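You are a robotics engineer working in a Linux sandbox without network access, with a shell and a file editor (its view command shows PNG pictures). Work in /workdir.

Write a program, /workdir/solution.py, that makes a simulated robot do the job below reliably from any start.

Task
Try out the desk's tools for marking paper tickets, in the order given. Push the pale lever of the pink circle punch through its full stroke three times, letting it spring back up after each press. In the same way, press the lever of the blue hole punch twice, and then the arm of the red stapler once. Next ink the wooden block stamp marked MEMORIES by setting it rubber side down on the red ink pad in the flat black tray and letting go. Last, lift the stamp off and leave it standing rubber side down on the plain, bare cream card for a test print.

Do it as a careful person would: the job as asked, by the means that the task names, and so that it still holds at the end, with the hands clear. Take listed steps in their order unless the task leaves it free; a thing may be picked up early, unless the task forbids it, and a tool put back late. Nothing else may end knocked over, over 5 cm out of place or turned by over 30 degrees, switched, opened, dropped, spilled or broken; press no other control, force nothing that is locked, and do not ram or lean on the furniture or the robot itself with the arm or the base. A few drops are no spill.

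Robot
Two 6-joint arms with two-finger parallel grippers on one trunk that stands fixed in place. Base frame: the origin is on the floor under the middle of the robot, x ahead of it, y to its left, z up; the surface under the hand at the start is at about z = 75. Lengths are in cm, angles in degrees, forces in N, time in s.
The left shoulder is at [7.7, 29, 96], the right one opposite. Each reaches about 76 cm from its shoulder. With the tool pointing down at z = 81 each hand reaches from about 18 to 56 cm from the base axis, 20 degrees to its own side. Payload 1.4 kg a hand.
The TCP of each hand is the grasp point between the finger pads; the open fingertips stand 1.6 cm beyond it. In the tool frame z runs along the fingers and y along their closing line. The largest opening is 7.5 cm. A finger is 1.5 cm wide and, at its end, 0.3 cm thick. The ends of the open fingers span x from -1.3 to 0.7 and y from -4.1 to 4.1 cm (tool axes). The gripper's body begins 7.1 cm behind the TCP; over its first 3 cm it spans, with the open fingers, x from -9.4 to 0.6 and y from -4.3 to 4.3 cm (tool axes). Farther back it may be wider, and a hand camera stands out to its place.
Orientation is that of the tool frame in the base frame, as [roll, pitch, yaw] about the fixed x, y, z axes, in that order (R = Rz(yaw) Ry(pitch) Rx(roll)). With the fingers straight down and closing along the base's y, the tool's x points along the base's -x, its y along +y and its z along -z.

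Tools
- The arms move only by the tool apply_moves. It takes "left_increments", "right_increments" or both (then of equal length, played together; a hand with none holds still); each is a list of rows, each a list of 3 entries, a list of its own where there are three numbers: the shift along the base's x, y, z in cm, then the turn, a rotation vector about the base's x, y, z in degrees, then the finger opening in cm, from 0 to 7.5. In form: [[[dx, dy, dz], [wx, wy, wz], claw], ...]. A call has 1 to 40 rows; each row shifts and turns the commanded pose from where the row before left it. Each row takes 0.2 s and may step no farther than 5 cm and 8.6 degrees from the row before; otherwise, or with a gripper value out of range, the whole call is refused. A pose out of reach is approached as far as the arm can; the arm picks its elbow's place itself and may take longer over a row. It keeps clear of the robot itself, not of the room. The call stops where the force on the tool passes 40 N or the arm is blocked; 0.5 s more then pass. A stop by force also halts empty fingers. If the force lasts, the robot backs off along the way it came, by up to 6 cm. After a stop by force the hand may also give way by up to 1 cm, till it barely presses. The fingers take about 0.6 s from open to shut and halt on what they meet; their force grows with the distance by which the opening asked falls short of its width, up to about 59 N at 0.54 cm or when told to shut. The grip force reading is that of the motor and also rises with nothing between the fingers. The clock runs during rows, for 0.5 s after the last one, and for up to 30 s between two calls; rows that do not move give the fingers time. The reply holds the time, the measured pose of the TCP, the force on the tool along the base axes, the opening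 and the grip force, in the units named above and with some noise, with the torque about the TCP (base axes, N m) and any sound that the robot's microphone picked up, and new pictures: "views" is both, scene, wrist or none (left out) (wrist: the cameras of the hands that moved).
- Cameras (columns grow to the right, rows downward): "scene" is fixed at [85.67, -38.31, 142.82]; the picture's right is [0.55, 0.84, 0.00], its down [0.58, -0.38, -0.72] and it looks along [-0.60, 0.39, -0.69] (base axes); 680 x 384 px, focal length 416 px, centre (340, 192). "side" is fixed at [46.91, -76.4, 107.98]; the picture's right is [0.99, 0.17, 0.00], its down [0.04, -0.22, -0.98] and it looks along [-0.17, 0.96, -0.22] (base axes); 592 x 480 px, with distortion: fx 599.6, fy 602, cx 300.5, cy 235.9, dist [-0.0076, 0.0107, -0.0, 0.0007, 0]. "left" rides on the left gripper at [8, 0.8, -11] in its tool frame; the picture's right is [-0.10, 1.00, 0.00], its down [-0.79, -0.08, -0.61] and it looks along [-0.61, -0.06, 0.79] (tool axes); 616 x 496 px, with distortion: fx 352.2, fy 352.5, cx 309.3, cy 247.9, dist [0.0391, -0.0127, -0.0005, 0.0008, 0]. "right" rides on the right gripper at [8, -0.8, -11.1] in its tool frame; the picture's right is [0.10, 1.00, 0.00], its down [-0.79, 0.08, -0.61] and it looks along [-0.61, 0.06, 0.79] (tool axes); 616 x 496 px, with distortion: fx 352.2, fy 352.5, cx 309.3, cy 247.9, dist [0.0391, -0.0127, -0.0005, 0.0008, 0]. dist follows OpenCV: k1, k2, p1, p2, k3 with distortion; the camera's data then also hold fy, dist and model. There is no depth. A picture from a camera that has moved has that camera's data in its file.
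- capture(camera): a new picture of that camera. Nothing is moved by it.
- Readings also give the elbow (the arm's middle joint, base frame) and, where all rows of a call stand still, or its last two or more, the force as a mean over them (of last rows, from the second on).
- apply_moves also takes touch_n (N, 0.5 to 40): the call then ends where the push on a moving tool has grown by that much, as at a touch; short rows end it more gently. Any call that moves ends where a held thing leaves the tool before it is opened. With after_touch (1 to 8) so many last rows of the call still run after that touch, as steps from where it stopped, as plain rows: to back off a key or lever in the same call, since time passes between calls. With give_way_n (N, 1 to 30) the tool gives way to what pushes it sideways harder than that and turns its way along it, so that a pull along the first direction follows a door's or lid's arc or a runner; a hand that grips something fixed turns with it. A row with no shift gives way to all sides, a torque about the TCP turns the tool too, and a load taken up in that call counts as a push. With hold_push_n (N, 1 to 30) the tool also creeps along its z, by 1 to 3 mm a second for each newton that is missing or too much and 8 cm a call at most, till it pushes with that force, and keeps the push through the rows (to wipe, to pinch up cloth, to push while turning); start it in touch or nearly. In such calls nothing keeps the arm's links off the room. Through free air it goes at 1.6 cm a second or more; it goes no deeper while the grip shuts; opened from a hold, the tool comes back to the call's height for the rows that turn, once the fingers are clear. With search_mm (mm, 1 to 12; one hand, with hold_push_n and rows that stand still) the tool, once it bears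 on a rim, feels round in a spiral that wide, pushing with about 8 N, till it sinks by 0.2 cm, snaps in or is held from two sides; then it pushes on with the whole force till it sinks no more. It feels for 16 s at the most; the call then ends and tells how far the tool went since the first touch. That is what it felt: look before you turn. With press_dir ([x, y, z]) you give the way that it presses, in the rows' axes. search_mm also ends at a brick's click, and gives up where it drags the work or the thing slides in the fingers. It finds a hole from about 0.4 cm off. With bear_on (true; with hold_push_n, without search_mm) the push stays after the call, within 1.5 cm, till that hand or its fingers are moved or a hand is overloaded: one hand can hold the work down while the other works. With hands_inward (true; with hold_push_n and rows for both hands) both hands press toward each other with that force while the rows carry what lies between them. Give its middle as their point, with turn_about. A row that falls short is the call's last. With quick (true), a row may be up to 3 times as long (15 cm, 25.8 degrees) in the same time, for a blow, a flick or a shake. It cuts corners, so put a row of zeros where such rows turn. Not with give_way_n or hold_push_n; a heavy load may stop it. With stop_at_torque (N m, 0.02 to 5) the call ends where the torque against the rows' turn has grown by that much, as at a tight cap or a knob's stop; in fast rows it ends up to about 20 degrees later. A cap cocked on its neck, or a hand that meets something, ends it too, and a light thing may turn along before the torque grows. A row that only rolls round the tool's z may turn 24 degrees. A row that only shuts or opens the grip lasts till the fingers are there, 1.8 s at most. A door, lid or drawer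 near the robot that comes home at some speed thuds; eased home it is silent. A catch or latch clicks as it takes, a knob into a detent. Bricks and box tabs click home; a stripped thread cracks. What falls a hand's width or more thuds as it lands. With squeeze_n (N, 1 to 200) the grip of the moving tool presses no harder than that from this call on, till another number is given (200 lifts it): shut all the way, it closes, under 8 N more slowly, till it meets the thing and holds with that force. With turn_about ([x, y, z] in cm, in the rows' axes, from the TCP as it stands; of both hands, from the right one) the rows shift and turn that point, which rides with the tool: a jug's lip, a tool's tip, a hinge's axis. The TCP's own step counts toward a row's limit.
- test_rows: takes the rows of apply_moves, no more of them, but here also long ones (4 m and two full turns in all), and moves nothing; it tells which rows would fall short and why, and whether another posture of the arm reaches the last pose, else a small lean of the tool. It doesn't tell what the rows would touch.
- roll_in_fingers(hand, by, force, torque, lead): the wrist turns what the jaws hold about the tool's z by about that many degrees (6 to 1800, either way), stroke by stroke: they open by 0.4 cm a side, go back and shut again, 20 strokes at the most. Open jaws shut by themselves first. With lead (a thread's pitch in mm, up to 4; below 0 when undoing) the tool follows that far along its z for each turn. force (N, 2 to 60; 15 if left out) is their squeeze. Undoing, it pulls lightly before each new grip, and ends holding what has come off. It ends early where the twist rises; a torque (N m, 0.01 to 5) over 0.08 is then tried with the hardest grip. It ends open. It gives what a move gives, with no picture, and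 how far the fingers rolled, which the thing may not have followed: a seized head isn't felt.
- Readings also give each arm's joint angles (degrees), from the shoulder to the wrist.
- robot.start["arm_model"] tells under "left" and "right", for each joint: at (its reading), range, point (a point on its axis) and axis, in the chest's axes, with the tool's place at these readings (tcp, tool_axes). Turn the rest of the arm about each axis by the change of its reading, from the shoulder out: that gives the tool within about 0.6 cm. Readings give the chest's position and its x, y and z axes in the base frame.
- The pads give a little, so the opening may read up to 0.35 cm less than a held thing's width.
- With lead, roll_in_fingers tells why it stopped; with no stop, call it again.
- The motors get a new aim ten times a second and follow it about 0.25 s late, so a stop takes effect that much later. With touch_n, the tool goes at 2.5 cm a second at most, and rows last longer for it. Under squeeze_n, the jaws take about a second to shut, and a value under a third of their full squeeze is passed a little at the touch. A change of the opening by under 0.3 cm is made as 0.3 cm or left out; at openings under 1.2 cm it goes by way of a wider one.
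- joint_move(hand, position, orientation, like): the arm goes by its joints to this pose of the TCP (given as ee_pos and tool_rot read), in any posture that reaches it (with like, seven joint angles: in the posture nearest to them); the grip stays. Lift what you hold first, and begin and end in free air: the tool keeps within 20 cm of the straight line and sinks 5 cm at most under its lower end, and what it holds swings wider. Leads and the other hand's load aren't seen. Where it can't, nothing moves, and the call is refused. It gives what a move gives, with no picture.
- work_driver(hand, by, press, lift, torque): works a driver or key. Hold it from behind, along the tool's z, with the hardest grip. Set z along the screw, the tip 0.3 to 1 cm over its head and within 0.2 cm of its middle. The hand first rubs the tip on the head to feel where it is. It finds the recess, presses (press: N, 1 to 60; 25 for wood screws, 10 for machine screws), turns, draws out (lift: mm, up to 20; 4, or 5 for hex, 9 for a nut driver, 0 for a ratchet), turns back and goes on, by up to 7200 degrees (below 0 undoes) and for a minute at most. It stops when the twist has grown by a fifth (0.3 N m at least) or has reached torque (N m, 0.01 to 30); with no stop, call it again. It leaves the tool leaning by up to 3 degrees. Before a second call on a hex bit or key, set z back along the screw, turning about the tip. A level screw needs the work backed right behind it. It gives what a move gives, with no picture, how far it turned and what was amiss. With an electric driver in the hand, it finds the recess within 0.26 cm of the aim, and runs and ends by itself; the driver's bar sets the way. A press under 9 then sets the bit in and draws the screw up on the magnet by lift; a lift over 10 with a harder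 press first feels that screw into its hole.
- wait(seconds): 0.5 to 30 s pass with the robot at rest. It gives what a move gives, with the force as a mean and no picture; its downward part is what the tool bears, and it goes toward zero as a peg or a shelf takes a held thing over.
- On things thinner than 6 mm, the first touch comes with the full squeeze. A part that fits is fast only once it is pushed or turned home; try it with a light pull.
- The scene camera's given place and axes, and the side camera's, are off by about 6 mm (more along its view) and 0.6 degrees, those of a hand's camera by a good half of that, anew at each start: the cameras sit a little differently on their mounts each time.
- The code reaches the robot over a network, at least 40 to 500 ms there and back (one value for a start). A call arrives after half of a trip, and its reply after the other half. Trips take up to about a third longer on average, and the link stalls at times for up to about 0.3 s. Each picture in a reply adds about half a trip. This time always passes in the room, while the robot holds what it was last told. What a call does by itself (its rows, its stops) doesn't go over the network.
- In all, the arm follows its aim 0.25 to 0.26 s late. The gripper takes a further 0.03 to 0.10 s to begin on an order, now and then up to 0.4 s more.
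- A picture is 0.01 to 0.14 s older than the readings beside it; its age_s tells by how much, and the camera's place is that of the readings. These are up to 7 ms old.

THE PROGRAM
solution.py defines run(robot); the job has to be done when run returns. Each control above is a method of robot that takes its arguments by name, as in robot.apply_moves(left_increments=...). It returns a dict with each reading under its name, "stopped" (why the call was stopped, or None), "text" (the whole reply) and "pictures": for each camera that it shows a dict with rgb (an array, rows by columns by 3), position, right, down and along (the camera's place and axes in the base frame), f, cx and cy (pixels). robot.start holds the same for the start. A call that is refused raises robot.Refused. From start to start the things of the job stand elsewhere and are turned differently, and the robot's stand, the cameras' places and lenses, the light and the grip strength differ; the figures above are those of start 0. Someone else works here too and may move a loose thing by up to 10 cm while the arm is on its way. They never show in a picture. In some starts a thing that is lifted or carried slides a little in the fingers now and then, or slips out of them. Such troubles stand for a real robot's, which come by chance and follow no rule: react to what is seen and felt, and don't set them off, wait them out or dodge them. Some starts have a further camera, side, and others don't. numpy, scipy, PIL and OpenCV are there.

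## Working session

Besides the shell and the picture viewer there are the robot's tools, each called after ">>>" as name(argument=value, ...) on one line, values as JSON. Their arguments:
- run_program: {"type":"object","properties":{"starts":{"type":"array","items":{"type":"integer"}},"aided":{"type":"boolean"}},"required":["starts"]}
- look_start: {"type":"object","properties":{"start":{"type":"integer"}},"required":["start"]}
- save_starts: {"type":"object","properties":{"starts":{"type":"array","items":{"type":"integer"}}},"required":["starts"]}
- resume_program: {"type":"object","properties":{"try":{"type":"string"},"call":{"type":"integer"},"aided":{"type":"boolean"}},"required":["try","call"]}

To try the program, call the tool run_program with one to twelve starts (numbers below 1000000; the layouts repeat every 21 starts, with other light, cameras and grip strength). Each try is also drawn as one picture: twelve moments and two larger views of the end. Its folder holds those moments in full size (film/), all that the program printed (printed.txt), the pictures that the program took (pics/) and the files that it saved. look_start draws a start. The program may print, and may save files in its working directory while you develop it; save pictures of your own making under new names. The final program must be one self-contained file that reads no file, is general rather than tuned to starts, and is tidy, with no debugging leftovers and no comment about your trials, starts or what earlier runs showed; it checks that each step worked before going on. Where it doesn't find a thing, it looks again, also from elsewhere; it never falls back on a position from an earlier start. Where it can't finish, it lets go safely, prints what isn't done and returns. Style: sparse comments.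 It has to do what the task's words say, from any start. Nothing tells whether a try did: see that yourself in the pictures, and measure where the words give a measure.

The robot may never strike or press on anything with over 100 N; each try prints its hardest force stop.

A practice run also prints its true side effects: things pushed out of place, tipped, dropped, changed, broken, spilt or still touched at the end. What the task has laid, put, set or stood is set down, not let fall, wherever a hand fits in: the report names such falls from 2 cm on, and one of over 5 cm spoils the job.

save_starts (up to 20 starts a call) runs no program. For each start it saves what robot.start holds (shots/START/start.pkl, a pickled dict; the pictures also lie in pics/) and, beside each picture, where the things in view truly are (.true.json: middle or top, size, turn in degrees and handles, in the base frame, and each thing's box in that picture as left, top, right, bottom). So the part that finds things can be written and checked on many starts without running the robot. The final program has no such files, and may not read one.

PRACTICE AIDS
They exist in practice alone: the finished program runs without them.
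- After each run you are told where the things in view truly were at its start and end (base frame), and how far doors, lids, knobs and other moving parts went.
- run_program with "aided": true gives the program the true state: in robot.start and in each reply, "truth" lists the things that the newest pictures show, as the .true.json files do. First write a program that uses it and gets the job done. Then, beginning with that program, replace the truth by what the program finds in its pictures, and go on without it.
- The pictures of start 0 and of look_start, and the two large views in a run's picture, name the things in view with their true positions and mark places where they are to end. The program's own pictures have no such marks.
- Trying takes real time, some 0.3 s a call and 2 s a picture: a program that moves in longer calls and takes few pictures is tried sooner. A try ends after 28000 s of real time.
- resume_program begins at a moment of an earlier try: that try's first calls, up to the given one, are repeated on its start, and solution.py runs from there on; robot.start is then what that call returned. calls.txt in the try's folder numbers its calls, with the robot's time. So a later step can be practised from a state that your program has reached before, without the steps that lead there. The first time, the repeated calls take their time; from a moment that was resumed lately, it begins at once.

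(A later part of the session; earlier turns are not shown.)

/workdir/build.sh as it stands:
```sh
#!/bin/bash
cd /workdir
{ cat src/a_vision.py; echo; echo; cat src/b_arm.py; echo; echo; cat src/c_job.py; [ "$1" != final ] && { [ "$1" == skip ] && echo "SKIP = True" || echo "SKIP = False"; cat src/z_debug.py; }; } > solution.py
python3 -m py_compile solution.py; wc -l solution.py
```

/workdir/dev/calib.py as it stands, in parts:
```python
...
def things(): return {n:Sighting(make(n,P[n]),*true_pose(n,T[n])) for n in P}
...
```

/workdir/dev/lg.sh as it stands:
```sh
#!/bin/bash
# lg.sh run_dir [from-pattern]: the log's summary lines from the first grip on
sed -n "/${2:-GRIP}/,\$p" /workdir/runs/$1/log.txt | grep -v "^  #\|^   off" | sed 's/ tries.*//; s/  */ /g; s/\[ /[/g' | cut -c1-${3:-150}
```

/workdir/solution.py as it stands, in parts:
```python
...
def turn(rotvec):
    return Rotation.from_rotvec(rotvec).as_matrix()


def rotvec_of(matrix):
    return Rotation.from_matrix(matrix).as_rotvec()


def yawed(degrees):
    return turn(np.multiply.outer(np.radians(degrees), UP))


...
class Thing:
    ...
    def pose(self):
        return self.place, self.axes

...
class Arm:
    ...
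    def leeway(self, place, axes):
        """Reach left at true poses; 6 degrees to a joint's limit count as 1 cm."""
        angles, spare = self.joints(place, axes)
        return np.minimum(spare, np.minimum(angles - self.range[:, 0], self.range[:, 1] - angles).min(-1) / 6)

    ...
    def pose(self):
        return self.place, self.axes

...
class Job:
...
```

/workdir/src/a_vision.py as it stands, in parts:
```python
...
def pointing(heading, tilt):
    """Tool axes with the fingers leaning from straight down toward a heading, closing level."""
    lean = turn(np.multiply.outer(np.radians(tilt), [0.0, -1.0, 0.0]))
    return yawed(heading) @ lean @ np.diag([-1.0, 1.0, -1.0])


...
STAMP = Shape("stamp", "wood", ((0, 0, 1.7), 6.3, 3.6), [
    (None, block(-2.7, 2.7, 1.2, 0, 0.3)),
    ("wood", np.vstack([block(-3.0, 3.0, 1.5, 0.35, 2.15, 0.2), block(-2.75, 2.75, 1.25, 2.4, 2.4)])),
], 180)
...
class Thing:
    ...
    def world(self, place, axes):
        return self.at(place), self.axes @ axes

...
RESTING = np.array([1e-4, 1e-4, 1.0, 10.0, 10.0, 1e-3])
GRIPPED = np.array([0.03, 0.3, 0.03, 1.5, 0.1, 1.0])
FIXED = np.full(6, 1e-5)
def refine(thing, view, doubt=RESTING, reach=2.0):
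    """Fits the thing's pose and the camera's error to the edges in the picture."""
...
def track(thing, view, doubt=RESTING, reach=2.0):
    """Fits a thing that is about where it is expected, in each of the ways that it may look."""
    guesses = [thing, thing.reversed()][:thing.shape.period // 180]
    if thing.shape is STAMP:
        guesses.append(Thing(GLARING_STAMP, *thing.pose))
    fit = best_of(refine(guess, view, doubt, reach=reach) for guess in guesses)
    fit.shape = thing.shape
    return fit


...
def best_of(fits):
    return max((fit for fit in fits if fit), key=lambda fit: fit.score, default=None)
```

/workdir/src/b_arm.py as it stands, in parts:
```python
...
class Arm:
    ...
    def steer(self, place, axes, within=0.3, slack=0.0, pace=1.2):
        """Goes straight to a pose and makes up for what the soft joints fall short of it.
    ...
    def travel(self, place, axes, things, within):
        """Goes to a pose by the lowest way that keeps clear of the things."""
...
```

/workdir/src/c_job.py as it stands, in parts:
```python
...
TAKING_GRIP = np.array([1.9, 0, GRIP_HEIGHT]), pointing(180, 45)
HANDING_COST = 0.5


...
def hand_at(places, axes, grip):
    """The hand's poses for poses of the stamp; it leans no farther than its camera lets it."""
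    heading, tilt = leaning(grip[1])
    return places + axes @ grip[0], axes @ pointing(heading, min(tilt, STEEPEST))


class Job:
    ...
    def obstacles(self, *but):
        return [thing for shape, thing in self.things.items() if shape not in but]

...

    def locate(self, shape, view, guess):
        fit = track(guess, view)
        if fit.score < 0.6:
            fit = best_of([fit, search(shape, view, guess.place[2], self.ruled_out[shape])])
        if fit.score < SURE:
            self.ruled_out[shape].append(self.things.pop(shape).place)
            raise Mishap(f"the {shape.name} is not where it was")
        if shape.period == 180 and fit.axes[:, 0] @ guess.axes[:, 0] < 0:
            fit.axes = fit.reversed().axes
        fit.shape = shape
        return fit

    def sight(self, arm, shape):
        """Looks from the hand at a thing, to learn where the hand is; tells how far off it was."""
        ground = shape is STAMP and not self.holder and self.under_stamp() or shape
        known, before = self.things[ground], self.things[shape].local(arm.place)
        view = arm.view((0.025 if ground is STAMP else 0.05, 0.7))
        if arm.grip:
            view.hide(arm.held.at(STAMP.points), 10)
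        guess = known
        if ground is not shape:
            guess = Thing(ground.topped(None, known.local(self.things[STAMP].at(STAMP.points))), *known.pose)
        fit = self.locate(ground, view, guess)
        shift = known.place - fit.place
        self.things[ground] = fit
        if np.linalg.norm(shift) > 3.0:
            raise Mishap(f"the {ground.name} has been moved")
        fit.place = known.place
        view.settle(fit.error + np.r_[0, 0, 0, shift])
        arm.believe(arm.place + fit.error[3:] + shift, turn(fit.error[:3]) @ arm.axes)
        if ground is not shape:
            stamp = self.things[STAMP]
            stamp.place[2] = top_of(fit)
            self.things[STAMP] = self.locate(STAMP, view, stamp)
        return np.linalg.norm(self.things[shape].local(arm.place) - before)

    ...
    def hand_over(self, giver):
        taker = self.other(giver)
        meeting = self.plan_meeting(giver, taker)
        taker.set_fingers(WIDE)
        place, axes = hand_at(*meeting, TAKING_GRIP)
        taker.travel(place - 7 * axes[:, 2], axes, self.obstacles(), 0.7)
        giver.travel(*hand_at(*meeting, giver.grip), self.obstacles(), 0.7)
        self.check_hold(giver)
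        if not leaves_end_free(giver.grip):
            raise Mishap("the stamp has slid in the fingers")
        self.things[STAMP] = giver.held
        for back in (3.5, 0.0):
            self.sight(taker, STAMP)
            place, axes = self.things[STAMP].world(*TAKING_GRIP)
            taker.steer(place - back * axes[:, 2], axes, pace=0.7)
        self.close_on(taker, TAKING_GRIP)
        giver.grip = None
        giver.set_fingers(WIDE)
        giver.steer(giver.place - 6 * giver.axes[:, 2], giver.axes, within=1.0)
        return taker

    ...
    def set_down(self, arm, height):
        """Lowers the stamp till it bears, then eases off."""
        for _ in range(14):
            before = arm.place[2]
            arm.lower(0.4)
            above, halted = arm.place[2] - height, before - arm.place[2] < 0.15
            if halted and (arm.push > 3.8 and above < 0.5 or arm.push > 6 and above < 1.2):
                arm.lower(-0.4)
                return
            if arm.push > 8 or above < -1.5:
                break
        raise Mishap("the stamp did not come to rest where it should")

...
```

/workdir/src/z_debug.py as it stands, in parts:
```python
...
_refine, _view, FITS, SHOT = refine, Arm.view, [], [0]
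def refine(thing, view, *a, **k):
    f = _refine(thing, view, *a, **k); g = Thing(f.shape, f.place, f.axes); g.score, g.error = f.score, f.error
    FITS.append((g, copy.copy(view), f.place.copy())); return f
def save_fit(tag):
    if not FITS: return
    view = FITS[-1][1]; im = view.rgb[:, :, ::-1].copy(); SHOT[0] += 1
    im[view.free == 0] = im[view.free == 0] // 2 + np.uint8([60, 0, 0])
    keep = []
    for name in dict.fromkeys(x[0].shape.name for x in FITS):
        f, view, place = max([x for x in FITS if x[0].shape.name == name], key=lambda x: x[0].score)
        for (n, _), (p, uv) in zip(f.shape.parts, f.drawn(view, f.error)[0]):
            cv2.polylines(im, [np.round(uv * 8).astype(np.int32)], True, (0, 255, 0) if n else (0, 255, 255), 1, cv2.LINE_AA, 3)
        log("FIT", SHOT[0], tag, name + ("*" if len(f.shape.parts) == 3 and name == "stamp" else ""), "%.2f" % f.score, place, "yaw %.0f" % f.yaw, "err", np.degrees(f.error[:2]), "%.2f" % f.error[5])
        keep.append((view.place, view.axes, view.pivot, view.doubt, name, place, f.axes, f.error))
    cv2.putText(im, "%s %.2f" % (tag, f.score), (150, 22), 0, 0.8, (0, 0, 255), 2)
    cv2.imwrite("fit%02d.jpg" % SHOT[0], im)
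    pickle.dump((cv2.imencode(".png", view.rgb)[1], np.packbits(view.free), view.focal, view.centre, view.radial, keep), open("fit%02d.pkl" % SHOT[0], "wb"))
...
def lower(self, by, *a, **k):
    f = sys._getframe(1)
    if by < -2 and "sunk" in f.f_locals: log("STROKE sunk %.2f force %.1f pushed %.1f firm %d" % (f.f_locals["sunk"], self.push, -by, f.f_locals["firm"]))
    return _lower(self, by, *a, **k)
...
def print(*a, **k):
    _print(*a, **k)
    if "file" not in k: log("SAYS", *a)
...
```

View /workdir/view/z.png

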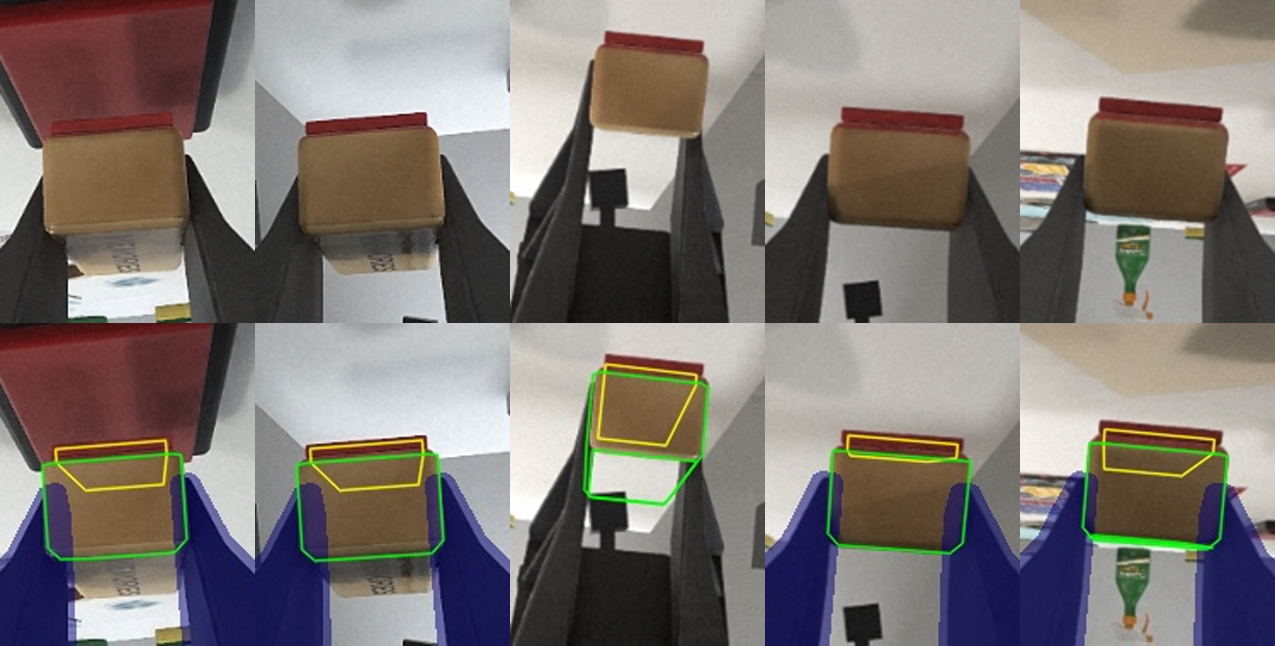

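```bash
cd /workdir && python3 - <<'E'
import re
p='src/a_vision.py'; s=open(p).read()
s=s.replace("GRIPPED = np.array([0.03, 0.3, 0.03, 1.5, 0.1, 1.0])","GRIPPED = np.array([0.03, 0.1, 0.03, 1.5, 0.1, 1.0])")
s=s.replace('''    fit = best_of(refine(guess, view, doubt, reach=reach) for guess in guesses)
''','''    fits = [refine(guess, view, doubt, reach) for guess in guesses]
    fit = max(fits, key=lambda fit: fit.score - np.linalg.norm(fit.axes[:, 2] - thing.axes[:, 2]))
''')
open(p,'w').write(s)
p='src/c_job.py'; s=open(p).read()
s=s.replace('''    def locate(self, shape, view, guess):
        fit = track(guess, view)
''','''    def locate(self, shape, view, guess, doubt=RESTING):
        fit = track(guess, view, doubt)
''')
s=s.replace("def sight(self, arm, shape):","def sight(self, arm, shape, doubt=RESTING):")
s=s.replace("fit = self.locate(ground, view, guess)","fit = self.locate(ground, view, guess, doubt)")
s=s.replace('''        taker.travel(place - 7 * axes[:, 2], axes, self.obstacles(), 0.7)
''','''        taker.travel(*hand_at(*meeting, WATCHING), self.obstacles(), 1.0)
''').replace('''        place, axes = hand_at(*meeting, TAKING_GRIP)
        taker.travel''','''        taker.travel''')
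s=s.replace('''        for back in (3.5, 0.0):
            self.sight(taker, STAMP)
            place, axes = self.things[STAMP].world(*TAKING_GRIP)
            taker.steer(place - back * axes[:, 2], axes, pace=0.7)
''','''        for doubt, back in ((GRIPPED, 3.5), (RESTING, 0.0)):
            self.sight(taker, STAMP, doubt)
            place, axes = self.things[STAMP].world(*TAKING_GRIP)
            taker.steer(place - back * axes[:, 2], axes, pace=0.7)
''')
s=s.replace('''HANDING_COST = 0.5
''','''WATCHING = np.array([12.0, 0, 10.0]), pointing(180, 15)
HANDING_COST = 0.5
''')
s=s.replace('''        """Lowers the stamp till it bears, then eases off."""
        for _ in range(14):
            before = arm.place[2]
            arm.lower(0.4)
            above, halted = arm.place[2] - height, before - arm.place[2] < 0.15
            if halted and (arm.push > 3.8 and above < 0.5 or arm.push > 6 and above < 1.2):
                arm.lower(-0.4)
                return
''','''        """Lowers the stamp till it bears, then takes the push off again."""
        start = arm.place[2]
        for steps in range(1, 15):
            before = arm.place[2]
            arm.lower(0.4)
            above, halted = arm.place[2] - height, before - arm.place[2] < 0.15
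            if halted and (arm.push > 3.8 and above < 0.5 or arm.push > 6 and above < 1.5):
                arm.lower(start - arm.place[2] - 0.4 * steps + 0.2)
                return
''')
open(p,'w').write(s)
p='src/z_debug.py'; s=open(p).read()
s=s.replace("FITS.append((g, copy.copy(view), f.place.copy())); return f","g.guess = (thing.place.copy(), thing.axes.copy(), thing.shape.parts[-1]); FITS.append((g, copy.copy(view), f.place.copy())); return f")
s=s.replace("key=lambda x: x[0].score)","key=lambda x: x[0].score - np.linalg.norm(x[0].axes[:, 2] - x[0].guess[1][:, 2]))")
s=s.replace("name, place, f.axes, f.error))","name, place, f.axes, f.error, f.guess, tag))")
s=s.replace('"yaw %.0f" % f.yaw,','"yaw %.0f pitch %.0f" % (f.yaw, np.degrees(f.axes[2, 0])),')
open(p,'w').write(s)
E
./build.sh skip
```

```text
1238 solution.py
```

>>> run_program(starts=[23,6,15,5,18,3])

```text
start 23: the program ran to its end; ended at 122 s after 94 calls; force stops 0; side effects: stamp memories is still touched; picture: runs/012_start23/film.png
truly, at the start (base frame, cm): punch lever middle [44.5, -5.0, 80.8], turned to -14.0 degrees (shut -14.0, open 0.0); hole punch lever middle [43.0, -22.0, 80.8], turned to -0.0 degrees (shut 0.0, open 16.0); stapler arm middle [42.0, 9.9, 79.1], turned to -0.0 degrees (shut 0.0, open 9.0); rubber stamp middle [27.1, 27.2, 76.2], turned -20.0 degrees; red ink pad middle [46.9, 34.2, 75.8], turned 81.0 degrees; card middle [58.3, -17.5, 75.0], turned 112.0 degrees; stapler middle [42.0, 10.0, 76.6], turned -90.0 degrees; punch ram middle [44.0, -5.0, 78.8], slid to 1.22 (shut -0.1, open 1.4); card strip middle [41.2, -7.0, 76.2], turned -90.0 degrees; circle punch middle [42.8, -5.0, 77.5], turned -90.0 degrees; hole punch middle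 [44.0, -22.0, 76.9], turned -90.0 degrees; card strip middle [58.0, -36.5, 75.0], turned -93.0 degrees; self-adhesive button middle [62.1, 27.5, 75.4], turned -70.0 degrees
truly, at the end (base frame, cm): punch lever middle [44.5, -5.0, 80.8], turned to -14.0 degrees (shut -14.0, open 0.0); hole punch lever middle [43.0, -22.0, 80.8], turned to -0.0 degrees (shut 0.0, open 16.0); stapler arm middle [42.0, 9.9, 79.1], turned to -0.0 degrees (shut 0.0, open 9.0); rubber stamp middle [45.7, -12.8, 87.5], turned -25.0 degrees; red ink pad middle [46.3, 34.3, 75.8], turned 80.0 degrees; card middle [58.3, -17.5, 75.0], turned 112.0 degrees; punch ram middle [44.0, -5.0, 78.8], slid to 1.22 (shut -0.1, open 1.4); card strip middle [41.2, -7.0, 76.2], turned -90.0 degrees; circle punch middle [42.8, -5.0, 77.5], turned -90.0 degrees; hole punch middle [44.0, -22.0, 76.9], turned -90.0 degrees; stapler middle [42.0, 10.0, 76.6], turned -90.0 degrees; self-adhesive button middle [67.0, -8.5, 75.3], turned -90.0 degrees; self-adhesive button middle [66.5, -18.5, 75.3], turned -40.0 degrees; self-adhesive button middle [67.5, -13.5, 75.3], turned -65.0 degrees; self-adhesive button middle [67.5, -23.5, 75.3], turned -15.0 degrees; card strip middle [58.0, -36.5, 75.0], turned -93.0 degrees
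truly, parts that move: punch lever turns from -14 (shut) to 0 (open) degrees: -14 at the start, -14 to -14 on the way, -14 at the end; hole punch lever turns from 0 (shut) to 16 (open) degrees: -0 at the start, -0 to -0 on the way, -0 at the end; stapler arm turns from 0 (shut) to 9 (open) degrees: -0 at the start, -0 to -0 on the way, -0 at the end; punch ram slides from -1 (shut) to 14 (open) mm: 12.2 at the start, 12.2 to 12.2 on the way, 12.2 at the end
Trying again: there is no room for the hand at the card.
Trying again: there is no room for the hand at the card.
Trying again: there is no room for the hand at the card.
Trying again: there is no room for the hand at the card.
Not done: there is no room for the hand at the card.

start 6: the program ran to its end; ended at 188 s after 117 calls; force stops 0; side effects: stamp memories is still touched; picture: runs/012_start6/film.png
truly, at the start (base frame, cm): punch lever middle [49.5, 0.0, 80.8], turned to -14.0 degrees (shut -14.0, open 0.0); hole punch lever middle [48.0, -17.0, 80.8], turned to -0.0 degrees (shut 0.0, open 16.0); stapler arm middle [47.0, 14.8, 79.1], turned to -0.0 degrees (shut 0.0, open 9.0); rubber stamp middle [30.4, 39.0, 76.2], turned -56.0 degrees; red ink pad middle [49.5, 43.0, 75.8], turned -89.0 degrees; card middle [62.9, -6.1, 75.0], turned 83.0 degrees; stapler middle [47.0, 15.0, 76.6], turned -90.0 degrees; punch ram middle [49.0, 0.0, 78.8], slid to 1.22 (shut -0.1, open 1.4); hole punch middle [49.0, -17.0, 76.9], turned -90.0 degrees; card strip middle [46.2, -2.0, 76.2], turned -90.0 degrees; circle punch middle [47.9, 0.0, 77.5], turned -90.0 degrees; card strip middle [63.0, -31.5, 75.0], turned -93.0 degrees
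truly, at the end (base frame, cm): punch lever middle [49.5, 0.0, 80.8], turned to -14.0 degrees (shut -14.0, open 0.0); hole punch lever middle [48.0, -17.0, 80.8], turned to -0.0 degrees (shut 0.0, open 16.0); stapler arm middle [47.0, 14.8, 79.1], turned to -0.0 degrees (shut 0.0, open 9.0); rubber stamp middle [33.0, 29.6, 100.0], turned -7.0 degrees; red ink pad middle [49.6, 43.0, 75.8], turned -88.0 degrees; card middle [62.9, -6.1, 75.0], turned 83.0 degrees; stapler middle [47.0, 15.0, 76.6], turned -90.0 degrees; card strip middle [46.2, -2.0, 76.2], turned -90.0 degrees; punch ram middle [49.0, 0.0, 78.8], slid to 1.22 (shut -0.1, open 1.4); circle punch middle [47.9, 0.0, 77.5], turned -90.0 degrees; hole punch middle [49.0, -17.0, 76.9], turned -90.0 degrees; self-adhesive button middle [72.0, -3.5, 75.3], turned -90.0 degrees; ticket booth sticker middle [73.3, 16.9, 75.6], turned -90.0 degrees; self-adhesive button middle [67.1, 32.5, 75.4], turned -70.0 degrees; long piece of twine middle [72.8, 21.9, 75.5]; self-adhesive button middle [72.5, -8.5, 75.3], turned -65.0 degrees
truly, parts that move: punch lever turns from -14 (shut) to 0 (open) degrees: -14 at the start, -14 to -14 on the way, -14 at the end; hole punch lever turns from 0 (shut) to 16 (open) degrees: -0 at the start, -0 to -0 on the way, -0 at the end; stapler arm turns from 0 (shut) to 9 (open) degrees: -0 at the start, -0 to -0 on the way, -0 at the end; punch ram slides from -1 (shut) to 14 (open) mm: 12.2 at the start, 12.2 to 12.2 on the way, 12.2 at the end
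Trying again: the card has been moved.
Trying again: the card has been moved.
Trying again: the fingers missed the stamp.
Also, the left hand did not get to where it was sent.
Not done: the left hand did not get to where it was sent.

start 15: the program ran to its end; ended at 146 s after 110 calls; force stops 0; side effects: stamp memories is still touched; picture: runs/012_start15/film.png
truly, at the start (base frame, cm): punch lever middle [49.5, -10.0, 80.8], turned to -14.0 degrees (shut -14.0, open 0.0); hole punch lever middle [48.0, -27.0, 80.8], turned to -0.0 degrees (shut 0.0, open 16.0); stapler arm middle [47.0, 4.9, 79.1], turned to -0.0 degrees (shut 0.0, open 9.0); rubber stamp middle [36.4, 33.3, 76.2], turned -25.0 degrees; red ink pad middle [51.7, 25.6, 75.8], turned -74.0 degrees; card middle [62.7, -9.3, 75.0], turned 176.0 degrees; stapler middle [47.0, 5.0, 76.6], turned -90.0 degrees; hole punch middle [49.0, -27.0, 76.9], turned -90.0 degrees; punch ram middle [49.0, -10.0, 78.8], slid to 1.22 (shut -0.1, open 1.4); card strip middle [46.2, -12.0, 76.2], turned -90.0 degrees; circle punch middle [47.9, -10.0, 77.5], turned -90.0 degrees; card strip middle [63.0, -41.5, 75.0], turned -93.0 degrees; self-adhesive button middle [67.1, 22.5, 75.4], turned -70.0 degrees
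truly, at the end (base frame, cm): punch lever middle [49.5, -10.0, 80.8], turned to -14.0 degrees (shut -14.0, open 0.0); hole punch lever middle [48.0, -27.0, 80.8], turned to -0.0 degrees (shut 0.0, open 16.0); stapler arm middle [47.0, 4.9, 79.1], turned to -0.0 degrees (shut 0.0, open 9.0); rubber stamp middle [58.4, -0.9, 83.6], turned -71.0 degrees; red ink pad middle [51.5, 25.6, 75.8], turned -75.0 degrees; card middle [62.7, -9.3, 75.0], turned 176.0 degrees; stapler middle [47.0, 5.0, 76.6], turned -90.0 degrees; punch ram middle [49.0, -10.0, 78.8], slid to 1.22 (shut -0.1, open 1.4); circle punch middle [47.9, -10.0, 77.5], turned -90.0 degrees; ticket booth sticker middle [73.3, 6.9, 75.6], turned -90.0 degrees; card strip middle [46.2, -12.0, 76.2], turned -90.0 degrees; long piece of twine middle [72.8, 12.0, 75.5]; self-adhesive button middle [72.0, -13.5, 75.3], turned -90.0 degrees; scrapbook page middle [74.6, 18.0, 75.2], turned -95.0 degrees; heart sticker middle [70.3, 20.0, 75.2], turned -90.0 degrees; self-adhesive button middle [67.1, 22.5, 75.4], turned -70.0 degrees
truly, parts that move: punch lever turns from -14 (shut) to 0 (open) degrees: -14 at the start, -14 to -14 on the way, -14 at the end; hole punch lever turns from 0 (shut) to 16 (open) degrees: -0 at the start, -0 to -0 on the way, -0 at the end; stapler arm turns from 0 (shut) to 9 (open) degrees: -0 at the start, -0 to -0 on the way, -0 at the end; punch ram slides from -1 (shut) to 14 (open) mm: 12.2 at the start, 12.2 to 12.2 on the way, 12.2 at the end
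Trying again: the stamp has been moved.
Trying again: there is no room for the hand at the card.
Trying again: there is no room for the hand at the card.
Trying again: there is no room for the hand at the card.
Trying again: there is no room for the hand at the card.
Not done: there is no room for the hand at the card.

start 5: the program ran to its end; ended at 413 s after 186 calls; force stops 0; side effects: stamp memories is still touched; picture: runs/012_start5/film.png
truly, at the start (base frame, cm): punch lever middle [49.5, -5.0, 80.8], turned to -14.0 degrees (shut -14.0, open 0.0); hole punch lever middle [48.0, -22.0, 80.8], turned to -0.0 degrees (shut 0.0, open 16.0); stapler arm middle [47.0, 9.8, 79.1], turned to -0.0 degrees (shut 0.0, open 9.0); rubber stamp middle [31.3, 30.9, 76.2], turned 3.0 degrees; red ink pad middle [41.7, 29.0, 75.8], turned -122.0 degrees; card middle [62.9, -10.9, 75.0], turned 113.0 degrees; card strip middle [46.2, -7.0, 76.2], turned -90.0 degrees; punch ram middle [49.0, -5.0, 78.8], slid to 1.22 (shut -0.1, open 1.4); circle punch middle [47.8, -5.0, 77.5], turned -90.0 degrees; hole punch middle [49.0, -22.0, 76.9], turned -90.0 degrees; stapler middle [47.0, 10.0, 76.6], turned -90.0 degrees; self-adhesive button middle [67.1, 27.5, 75.4], turned -70.0 degrees; short piece of twine middle [69.1, 28.7, 75.3]
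truly, at the end (base frame, cm): punch lever middle [49.5, -5.0, 80.8], turned to -14.0 degrees (shut -14.0, open 0.0); hole punch lever middle [48.0, -22.0, 80.8], turned to -0.0 degrees (shut 0.0, open 16.0); stapler arm middle [47.0, 9.8, 79.1], turned to -0.0 degrees (shut 0.0, open 9.0); rubber stamp middle [31.5, 4.8, 80.2], turned -88.0 degrees; red ink pad middle [41.5, 29.2, 75.8], turned -122.0 degrees; card middle [62.9, -10.9, 75.0], turned 113.0 degrees; stapler middle [47.0, 10.0, 76.6], turned -90.0 degrees; card strip middle [46.2, -7.0, 76.2], turned -90.0 degrees; punch ram middle [49.0, -5.0, 78.8], slid to 1.22 (shut -0.1, open 1.4); circle punch middle [47.8, -5.0, 77.5], turned -90.0 degrees; hole punch middle [49.0, -22.0, 76.9], turned -90.0 degrees; self-adhesive button middle [72.0, -8.5, 75.3], turned -90.0 degrees; self-adhesive button middle [67.1, 27.5, 75.4], turned -70.0 degrees; ticket booth sticker middle [73.3, 11.9, 75.6], turned -90.0 degrees; long piece of twine middle [72.8, 16.9, 75.5]; self-adhesive button middle [72.5, -13.5, 75.3], turned -65.0 degrees
truly, parts that move: punch lever turns from -14 (shut) to 0 (open) degrees: -14 at the start, -14 to -14 on the way, -14 at the end; hole punch lever turns from 0 (shut) to 16 (open) degrees: -0 at the start, -0 to -0 on the way, -0 at the end; stapler arm turns from 0 (shut) to 9 (open) degrees: -0 at the start, -0 to -0 on the way, -0 at the end; punch ram slides from -1 (shut) to 14 (open) mm: 12.2 at the start, 12.2 to 12.2 on the way, 12.2 at the end
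Trying again: the fingers missed the stamp.
Trying again: the fingers missed the stamp.
Also, the left hand did not get to where it was sent.
Trying again: the fingers missed the stamp.
Also, the left hand did not get to where it was sent.
Trying again: the stamp has been moved.
Also, the left hand did not get to where it was sent.
Not done: the right hand did not get to where it was sent.

start 18: the program ran to its end; ended at 157 s after 76 calls; force stops 0; side effects: none; picture: runs/012_start18/film.png
truly, at the start (base frame, cm): punch lever middle [44.5, -10.0, 80.8], turned to -14.0 degrees (shut -14.0, open 0.0); hole punch lever middle [43.0, -27.0, 80.8], turned to -0.0 degrees (shut 0.0, open 16.0); stapler arm middle [42.0, 4.9, 79.1], turned to -0.0 degrees (shut 0.0, open 9.0); rubber stamp middle [40.3, 30.8, 76.2], turned -157.0 degrees; red ink pad middle [43.1, 21.4, 75.8], turned 34.0 degrees; card middle [60.6, -12.2, 75.0], turned 94.0 degrees; stapler middle [42.0, 5.0, 76.6], turned -90.0 degrees; punch ram middle [44.0, -10.0, 78.8], slid to 1.22 (shut -0.1, open 1.4); hole punch middle [44.0, -27.0, 76.9], turned -90.0 degrees; circle punch middle [42.8, -10.0, 77.5], turned -90.0 degrees; card strip middle [41.2, -12.0, 76.2], turned -90.0 degrees; card strip middle [58.0, -41.5, 75.0], turned -93.0 degrees; self-adhesive button middle [62.1, 22.5, 75.4], turned -70.0 degrees; short piece of twine middle [64.1, 23.7, 75.3]; heart sticker middle [65.3, 20.0, 75.2], turned -90.0 degrees; long piece of twine middle [67.8, 11.9, 75.5]
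truly, at the end (base frame, cm): punch lever middle [44.5, -10.0, 80.8], turned to -14.0 degrees (shut -14.0, open 0.0); hole punch lever middle [43.0, -27.0, 80.8], turned to -0.0 degrees (shut 0.0, open 16.0); stapler arm middle [42.0, 4.9, 79.1], turned to -0.0 degrees (shut 0.0, open 9.0); rubber stamp middle [43.5, 21.3, 77.8], turned -146.0 degrees; red ink pad middle [43.1, 21.4, 75.8], turned 34.0 degrees; card middle [60.6, -12.2, 75.0], turned 94.0 degrees; hole punch middle [44.0, -27.0, 76.9], turned -90.0 degrees; card strip middle [41.2, -12.0, 76.2], turned -90.0 degrees; punch ram middle [44.0, -10.0, 78.8], slid to 1.22 (shut -0.1, open 1.4); circle punch middle [42.8, -10.0, 77.5], turned -90.0 degrees; card strip middle [58.0, -41.5, 75.0], turned -93.0 degrees; black paper offcut middle [56.6, 53.6, 75.0], its own corners [[52.5, 54.2, 75.0], [55.8, 50.1, 75.0], [60.4, 52.5, 75.0], [57.6, 57.7, 75.0]], 100% lying open; film strip paper middle [59.3, 48.9, 75.0], its own corners [[56.6, 49.8, 75.0], [57.7, 46.6, 75.0], [62.0, 48.1, 75.0], [61.0, 51.3, 75.0]], 100% lying open; paper camera middle [59.3, 51.2, 75.2], its own corners [[57.5, 53.4, 75.2], [56.4, 50.8, 75.2], [61.1, 48.9, 75.2], [62.2, 51.5, 75.3]], 100% lying open; stapler middle [42.0, 5.0, 76.6], turned -90.0 degrees; self-adhesive button middle [62.1, 22.5, 75.4], turned -70.0 degrees
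truly, parts that move: punch lever turns from -14 (shut) to 0 (open) degrees: -14 at the start, -14 to -14 on the way, -14 at the end; hole punch lever turns from 0 (shut) to 16 (open) degrees: -0 at the start, -0 to -0 on the way, -0 at the end; stapler arm turns from 0 (shut) to 9 (open) degrees: -0 at the start, -0 to -0 on the way, -0 at the end; punch ram slides from -1 (shut) to 14 (open) mm: 12.2 at the start, 12.2 to 12.2 on the way, 12.2 at the end
Trying again: the stamp has been moved.
Trying again: the ink pad has been moved.
Trying again: the stamp is not where it was.
Trying again: no hand can take the stamp to the card.
Trying again: no hand can take the stamp to the card.
Not done: no hand can take the stamp to the card.

start 3: the program ran to its end; ended at 126 s after 79 calls; force stops 0; side effects: none; picture: runs/012_start3/film.png
truly, at the start (base frame, cm): punch lever middle [49.5, -5.0, 80.8], turned to -14.0 degrees (shut -14.0, open 0.0); hole punch lever middle [48.0, -22.0, 80.8], turned to -0.0 degrees (shut 0.0, open 16.0); stapler arm middle [47.0, 9.8, 79.1], turned to -0.0 degrees (shut 0.0, open 9.0); rubber stamp middle [38.4, 16.5, 76.2], turned -28.0 degrees; red ink pad middle [49.6, 29.5, 75.8], turned -51.0 degrees; card middle [62.5, -4.0, 75.0], turned 80.0 degrees; stapler middle [47.0, 10.0, 76.6], turned -90.0 degrees; punch ram middle [49.0, -5.0, 78.8], slid to 1.22 (shut -0.1, open 1.4); hole punch middle [49.0, -22.0, 76.9], turned -90.0 degrees; card strip middle [46.2, -7.0, 76.2], turned -90.0 degrees; circle punch middle [47.8, -5.0, 77.5], turned -90.0 degrees; card strip middle [63.0, -36.5, 75.0], turned -93.0 degrees
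truly, at the end (base frame, cm): punch lever middle [49.5, -5.0, 80.8], turned to -14.0 degrees (shut -14.0, open 0.0); hole punch lever middle [48.0, -22.0, 80.8], turned to -0.0 degrees (shut 0.0, open 16.0); stapler arm middle [47.0, 9.8, 79.1], turned to -0.0 degrees (shut 0.0, open 9.0); rubber stamp middle [62.6, -1.3, 76.3], turned -40.0 degrees; red ink pad middle [49.6, 29.4, 75.8], turned -50.0 degrees; card middle [62.8, -4.3, 75.0], turned 79.0 degrees; hole punch middle [49.0, -22.0, 76.9], turned -90.0 degrees; stapler middle [47.0, 10.0, 76.6], turned -90.0 degrees; card strip middle [46.2, -7.0, 76.2], turned -90.0 degrees; punch ram middle [49.0, -5.0, 78.8], slid to 1.22 (shut -0.1, open 1.4); card strip middle [63.0, -36.5, 75.0], turned -93.0 degrees; circle punch middle [47.8, -5.0, 77.5], turned -90.0 degrees; self-adhesive button middle [67.1, 27.5, 75.4], turned -70.0 degrees
truly, parts that move: punch lever turns from -14 (shut) to 0 (open) degrees: -14 at the start, -14 to -14 on the way, -14 at the end; hole punch lever turns from 0 (shut) to 16 (open) degrees: -0 at the start, -0 to -0 on the way, -0 at the end; stapler arm turns from 0 (shut) to 9 (open) degrees: -0 at the start, -0 to -0 on the way, -0 at the end; punch ram slides from -1 (shut) to 14 (open) mm: 12.2 at the start, 12.2 to 12.2 on the way, 12.2 at the end
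```

```bash
cd /workdir && for s in 23 6 15; do echo == $s; dev/lg.sh 012_start$s GRIP 130 | grep -v SURVEY | head -27 | sed 's/ err \[-*0. -*0.\] -*0.00//'; done
```

```text
== 23
GRIP 0.2s cost 0.16 left [0. 0. 2.1] head -23 tilt 0 w3
FIT 1 sight stamp 0.97 [26.35 27.43 75. ] yaw 161 pitch 0 err [-0.19 -0.56] 0.21
GRIP 0.1s cost 0.17 left [0. 0. 2.1] head -19 tilt -0 w3
FIT 2 sight stamp 0.96 [28.02 29.05 75. ] yaw -20 pitch -0 err [0.17 -0.93] 0.06
FIT 3 hold stamp 0.85 [26.95 29.17 77.73] yaw -20 pitch -3
 grip [-0.29 0. 1.81] head 0 tilt 2
FIT 4 sight ink pad 0.94 [47.33 35.98 75. ] yaw 81 pitch -0 err [1.7 -1.98] -0.01
FIT 5 sight ink pad 0.94 [47.63 35.51 75. ] yaw 82 pitch -0 err [-0.63 -1.74] -0.03
FIT 6 hold stamp 0.80 [47.33 35.92 80.58] yaw 81 pitch -2
 grip [-0.28 0.03 1.73] head 0 tilt 3
DOWN miss -0.02 head 82 tilt 3 room [7.82] leeway 5.8
FIT 7 sight ink pad 0.89 [46.98 35.81 75. ] yaw 81 pitch -0 err [0.84 -0.18] 0.07
FIT 7 sight stamp 0.98 [47.92 35.84 76.6 ] yaw 81 pitch 0
GRIP 0.5s cost 1.90 left [-2.1 0. 2.1] head 81 tilt 40 w3
FIT 8 sight ink pad 0.91 [47.35 36.54 75. ] yaw 80 pitch -0 err [-1.37 1.26] 0.02
FIT 8 sight stamp 0.98 [47.97 36.1 76.6 ] yaw 81 pitch 0
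GRIP 0.5s cost 1.78 left [-2.1 0. 2.1] head 81 tilt 40 w3
FIT 9 sight ink pad 0.93 [47.45 35.56 75. ] yaw 80 pitch -0 err [0.13 0.15] 0.24
FIT 9 sight stamp 0.99 [48.01 36.08 76.6 ] yaw 81 pitch 0
FIT 10 hold stamp 0.81 [47.36 35.73 78.71] yaw 81 pitch -0
 grip [-1.59 0.04 1.93] head 0 tilt 40
FIT 11 sight card 0.97 [59.35 -15.69 75. ] yaw 112 pitch 0 err [-1.88 -0.1 ] -0.15
SAYS Trying again: there is no room for the hand at the card.
FIT 12 hold stamp 0.85 [48.39 -8.83 86.17] yaw -46 pitch -8
 grip [-1.63 0.03 1.97] head 0 tilt 40
FIT 13 sight card 0.97 [58.7 -16. 75. ] yaw 112 pitch 0 err [-0.61 0.74] -0.04
SAYS Trying again: there is no room for the hand at the card.
== 6
GRIP 0.4s cost 0.14 left [0. 0. 2.1] head -57 tilt -0 w3
FIT 1 sight stamp 0.97 [30.35 38.79 75. ] yaw 124 pitch 0 err [-0.12 -0.91] 0.22
GRIP 0.3s cost 0.14 left [0. 0. 2.1] head -56 tilt -0 w3
FIT 2 sight stamp 0.97 [30.47 38.88 75. ] yaw -56 pitch -0 err [-0.15 -0.99] -0.07
FIT 3 hold stamp 0.96 [29.87 38.68 77.48] yaw -56 pitch -0
 grip [-0.15 0.02 1.99] head 0 tilt -0
FIT 4 sight ink pad 0.93 [49.28 43.13 75. ] yaw 91 pitch -0 err [1.89 0.17] -0.07
FIT 5 sight ink pad 0.93 [49.39 42.68 75. ] yaw 91 pitch -0 err [0.81 0.14] 0.19
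FIT 6 hold stamp 0.86 [49.54 42.82 80.64] yaw 91 pitch 2
 grip [-0.18 0.06 2.07] head 0 tilt -2
DOWN miss 0.14 head 92 tilt -1 room [8.24] leeway 4.6
FIT 7 sight ink pad 0.86 [49.48 42.64 75. ] yaw 91 pitch -0 err [-0.4 -0.81] -0.22
FIT 7 sight stamp 0.96 [49.56 42.83 76.6 ] yaw 91 pitch 0
GRIP 0.7s cost 0.92 left [-2.1 0. 2.1] head 91 tilt 40 w3
FIT 8 sight ink pad 0.90 [49.38 42.96 75. ] yaw 91 pitch 0 err [-1.77 0.78] 0.33
FIT 8 sight stamp 0.99 [49.6 43.14 76.6 ] yaw 91 pitch 0
GRIP 0.6s cost 0.91 left [-2.1 0. 2.1] head 91 tilt 40 w3
FIT 9 sight ink pad 0.92 [49.37 42.82 75. ] yaw 91 pitch 0 err [-0.27 -0.12] 0.10
FIT 9 sight stamp 0.98 [49.64 43.17 76.6 ] yaw 91 pitch 0
FIT 10 hold stamp* 0.96 [49.63 42.57 79.82] yaw 91 pitch -3
 grip [-1.57 0.05 1.86] head -0 tilt 43
FIT 11 sight card 0.96 [62.83 -6.99 75. ] yaw 83 pitch 0 err [0.27 0.86] -0.34
FIT 12 sight card 0.87 [65.83 -6.34 75. ] yaw 83 pitch 0 err [3.73 -4.83] 0.49
SAYS Trying again: the card has been moved.
FIT 13 hold stamp 0.84 [62.78 -4.28 83.85] yaw -30 pitch 3
 grip [-1.75 0.08 1.92] head -0 tilt 40
FIT 14 sight card 0.97 [62.59 -5.83 75. ] yaw 83 pitch 0 err [0.23 -0.15] -0.23
== 15
GRIP 0.3s cost 0.14 left [0. 0. 2.1] head -24 tilt 0 w3
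FIT 1 sight stamp 0.97 [36.81 33.41 75. ] yaw 154 pitch 0 err [-0.82 -0. ] -0.03
GRIP 0.2s cost 0.14 left [0. 0. 2.1] head -26 tilt -0 w3
FIT 2 sight stamp 0.97 [42.74 32.01 75. ] yaw 154 pitch -0 err [0.23 1.37] -0.03
SAYS Trying again: the stamp has been moved.
GRIP 0.2s cost 0.14 left [0. 0. 2.1] head -24 tilt 0 w3
FIT 3 sight stamp 0.97 [43.23 31.92 75. ] yaw 154 pitch 0 err [-0.19 -0.53] -0.04
GRIP 0.2s cost 0.14 left [0. 0. 2.1] head -26 tilt -0 w3
FIT 4 sight stamp 0.96 [42.71 32.31 75. ] yaw -25 pitch 0 err [0.4 0.51] -0.00
FIT 5 hold stamp 0.86 [42.39 32.07 76.98] yaw -25 pitch 1
 grip [-0.01 -0.02 1.91] head -0 tilt -2
FIT 6 sight ink pad 0.95 [52.26 24.9 75. ] yaw 103 pitch -0 err [2.8 -2.98] -0.46
FIT 7 sight ink pad 0.93 [51.09 24.78 75. ] yaw 104 pitch -0 err [-0.49 1.47] 0.33
FIT 8 hold stamp 0.77 [52.08 24.88 80.71] yaw -77 pitch -1
 grip [-0.05 -0.01 1.93] head -0 tilt -1
DOWN miss 0.17 head -76 tilt -1 room [5.73] leeway 4.6
FIT 9 sight ink pad 0.81 [51.45 24.46 75. ] yaw 104 pitch 0 err [-2.75 0.53] 0.10
FIT 9 sight stamp 0.97 [51.82 25.14 76.6 ] yaw -77 pitch 0
GRIP 0.4s cost 1.25 left [-2.1 0. 2.1] head -77 tilt 40 w3
FIT 10 sight ink pad 0.89 [51.18 24.78 75. ] yaw 104 pitch 0 err [-1.14 2.54] 0.27
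FIT 10 sight stamp 0.99 [51.98 24.8 76.6 ] yaw -77 pitch 0
GRIP 0.6s cost 1.25 left [-2.1 0. 2.1] head -77 tilt 40 w3
FIT 11 sight ink pad 0.89 [51.54 24.73 75. ] yaw 104 pitch 0 err [0.26 0.42] 0.02
FIT 11 sight stamp 0.96 [51.94 24.93 76.6 ] yaw -77 pitch 0
FIT 12 hold stamp* 0.96 [51.82 25.44 79.82] yaw -77 pitch -1
 grip [-1.69 0.01 1.74] head 0 tilt 41
FIT 13 sight card 0.97 [62.2 -10.01 75. ] yaw -5 pitch -0 err [1.86 0.27] -1.10
```

```bash
cd /workdir && sed -n '/^MEET/,/SAYS/p' runs/012_start5/log.txt | head -22 | sed 's/  */ /g; s/\[ /[/g; s/<stand_stamp//' | cut -c1-330; grep -B4 -m1 ^MEET runs/012_start5/log.txt | cut -c1-100; for s in 18 3; do echo == $s; dev/lg.sh 012_start$s DOWN 130 | grep -v SURVEY | head -21 | sed 's/ err \[-*0. -*0.\] -*0.00//'; done; python3 -c "
import pickle;s=pickle.load(open('shots/0/start.pkl','rb'));print(s['arm_model']['left']['range'])"
```

```text
MEET 0.6s [34. 3. 79.] -90.00000000000001
 #73 t154 set_fingers<hand_over r 4 [0. 0. 0.] p [26.17, -32.64, 97.8] F [1.73, 0.7, 0.32] w 7.45 
 #74 t160 travel<hand_over r 26 [5.79 25.84 0. ] p [32.0, -7.19, 97.94] F [0.7, -0.2, 0.4] w 7.45 
 #75 t163 steer<travel<hand_over r 9 [-0.04 0.39 -8.65] p [32.14, -6.53, 89.82] F [0.1, -0.2, 2.4] w 7.45 
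 #76 t170 travel<hand_over l 33 [-7.25 -23.75 3.32] p [33.62, 4.11, 84.51] F [1.5, 0.2, 0.2] w 2.9 
 #77 t172 steer<travel<hand_over l 3 [-0.53 0.13 -2.04] p [33.17, 4.17, 82.68] F [0.4, 0.0, 2.3] w 2.9 
 #79 t0 capture<view<check_hold left p None F None w None 
FIT 13 hold stamp* 0.92 [34.05 3.06 79.2 ] yaw -90 pitch -1 err [-0. -0.] 0.00
 grip [-1.87 -0.01 2.11] head -0 tilt 43
 #81 t0 capture<view<sight right p None F None w None 
FIT 14 sight stamp 0.86 [34.07 1.24 80.08] yaw -91 pitch 1 err [0.09 0.22] -0.43
 off [1.32 0.03 -1.6 ] [0.59 -2.46 1.1 ] change 2.664557986945452
 #82 t179 steer<hand_over r 11 [0.64 5.26 -4.31] p [32.61, -1.23, 85.22] F [-0.5, 0.8, 2.1] w 7.45 
 #84 t0 capture<view<sight right p None F None w None 
FIT 15 sight stamp 0.94 [34.12 3.24 79.2 ] yaw -88 pitch 1 err [3.13 -0.8 ] -0.22
 off [1.25 -0.15 -1.81] [3.71 -3.29 1. ] change 0.4398482023252254
 #85 t184 steer<hand_over r 6 [0.31 2.59 -2.07] p [32.71, 0.34, 83.22] F [-4.3, -9.7, 3.1] w 7.48 
 #86 t185 steer<hand_over r 3 [0.21 1.01 -0.08] p [32.7, 0.68, 83.0] F [-3.1, -13.4, 3.4] w 7.48 
 #87 t187 steer<hand_over r 3 [0.22 0.67 0.14] p [32.67, 0.83, 82.81] F [-3.0, -14.9, 4.5] w 7.48 
 #88 t188 steer<hand_over r 2 [0.25 0.52 0.33] p [32.69, 0.88, 82.82] F [-0.9, -14.4, 3.1] w 7.48 
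 #89 t194 set_fingers<close_on<hand_over r 4 [0. 0. 0.] p [32.68, 0.89, 82.79] F [-0.88, -13.41, 3.61] w 7.45 
 #90 t196 set_fingers<close_on<hand_over r 4 [0. 0. 0.] p [32.7, 0.89, 82.78] F [-1.59, -13.72, 3.75] w 7.51 
  #70 t149 steer<rise<pick l 4 [0. 0. 3.] p [40.33, 27.99, 80.65] F [-0.6, 0.3, -2.9] w 2.9 
  #72 t0 capture<view<check_hold left   p None F None w None 
FIT 12 hold stamp* 0.93 [42.23 30.31 77.09] yaw 58 pitch -3 err [0. 0.] 0.00
    grip [-1.97  0.    2.13] head -0 tilt 42
MEET 0.6s [34.  3. 79.] -90.00000000000001
== 18
DOWN miss 0.42 head 36 tilt 0 room [6.1] leeway 6.9
FIT 9 sight ink pad 0.91 [44.4 19.17 75. ] yaw 36 pitch 0 err [-0.6 0.44] -0.13
FIT 9 sight stamp 0.97 [44.82 19.27 76.6 ] yaw 36 pitch 0
GRIP 0.8s cost 0.30 right [0. 0. 2.1] head 36 tilt 45 w3
FIT 10 sight ink pad 0.62 [43.37 22.16 75. ] yaw 34 pitch -0 err [0.21 -0.67] -0.22
SAYS Trying again: the ink pad has been moved.
GRIP 0.8s cost 0.29 right [0. 0. 2.1] head 36 tilt 45 w3
FIT 11 sight stamp 0.44 [44.36 24.13 75. ] yaw 120 pitch -0 err [0.14 -0.11] 0.21
SAYS Trying again: the stamp is not where it was.
GRIP 0.1s
SAYS Trying again: no hand can take the stamp to the card.
GRIP 0.1s
SAYS Trying again: no hand can take the stamp to the card.
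GRIP 0.2s
SAYS Not done: no hand can take the stamp to the card.
== 3
DOWN miss 0.18 head -49 tilt 35 room [7.29] leeway 10.4
FIT 7 sight ink pad 0.87 [48.95 29.1 75. ] yaw 130 pitch -0 err [0.69 0.56] -0.02
FIT 7 sight stamp* 0.78 [49.22 28.49 76.6 ] yaw -50 pitch -0
GRIP 0.6s cost 0.99 left [-2.1 0. 2.1] head -50 tilt 50 w3
FIT 8 sight ink pad 0.75 [49.38 28.67 75. ] yaw 130 pitch -0 err [0.93 -0.71] 0.01
FIT 8 sight stamp* 0.82 [49.78 28.19 76.6 ] yaw -44 pitch -0
GRIP 0.5s cost 1.05 left [-2.1 0. 2.1] head -44 tilt 40 w3
FIT 9 sight ink pad 0.76 [48.74 28.91 75. ] yaw 130 pitch -0 err [-0.25 0.44] 0.19
FIT 9 sight stamp* 0.80 [49.7 28.47 76.6 ] yaw -41 pitch -0
FIT 10 hold stamp* 0.98 [49.19 28.86 79.84] yaw -41 pitch -1
 grip [-1.48 -0.04 1.81] head 0 tilt 40
FIT 11 sight card 0.86 [62.01 -3.47 75. ] yaw 81 pitch -0 err [-0.3 1.13] -0.29
FIT 12 sight card 0.88 [62.59 -4.6 75. ] yaw 81 pitch -0 err [0.18 0.39] -0.14
FIT 13 hold stamp 0.89 [61.34 -1.52 78.24] yaw -40 pitch -1
 grip [-1.38 0.01 1.78] head 1 tilt 40
DOWN miss 0.06 head -37 tilt 42 room [-0.21] leeway 0.8
FIT 14 sight card 0.70 [62.33 -4.73 75. ] yaw 81 pitch 0 err [-0.25 -0.04] -0.07
FIT 14 sight stamp 0.86 [62.09 -1.53 75. ] yaw -39 pitch -0
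[[-148.0, 173.0], [-88.0, 118.0], [0.0, 0.0], [2.0, 175.0], [-88.0, 88.0], [2.0, 178.0], [-118.0, 118.0]]
```

```bash
cd /workdir && ./build.sh final >/dev/null && cat > dev/x_meet.py <<'E'

def run(robot):
    job = Job(robot); L, R = job.arms
    out = open("log.txt", "w")
    def rows(arm, poses, w):
        res, cur = [], arm.pose
        for p in poses:
            res.append([list(map(float, p[0] - cur[0])), list(map(float, np.degrees(rotvec_of(p[1] @ cur[1].T)))), w]); cur = p
        return res
    first = True
    for t1, t2 in [(50, 50), (45, 45), (40, 50), (40, 55), (40, 60), (30, 60), (30, 70), (-35, 45), (-40, 45), (-30, 50), (-35, 50), (45, -35), (45, -40), (40, -40), (50, -30), (-35, -35), (-40, -40)]:
        yaw = -90 - (15 if t1 < 0 else 0) + (15 if t2 < 0 else 0)
        mid = np.array([26., 0, 84]); ax = yawed(yaw)
        g = mid, ax @ pointing(0 if t1 > 0 else 180, t1)
        ta = ax @ pointing(180 if t2 > 0 else 0, t2)
        ds = np.r_[16, 10 - 0.25 * np.arange(36)]
        half = lambda arm, pose: (pose[0] + [0, 8 * np.sign(arm.points[0, 1]), 6], turn(rotvec_of(pose[1] @ arm.axes.T) / 2) @ arm.axes)
        tp = [(mid + d * ax[:, 0], ta) for d in ds]
        lr = rows(L, [half(L, g)] + [g] * len(ds), 2.9); rr = rows(R, [half(R, tp[0])] + tp, 7.5)
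        try:
            r = robot.test_rows(left_increments=lr, right_increments=rr)
            print(t1, t2, "leeway %.1f %.1f" % (L.leeway(*g), R.leeway(*tp[-1])), r["text"][:900 if first else 330].replace("\n", " | "), file=out, flush=True)
        except robot.Refused as e:
            print(t1, t2, "refused", e, file=out, flush=True)
        first = False
E
cat dev/x_meet.py >> solution.py
```

```text
(no output)
```

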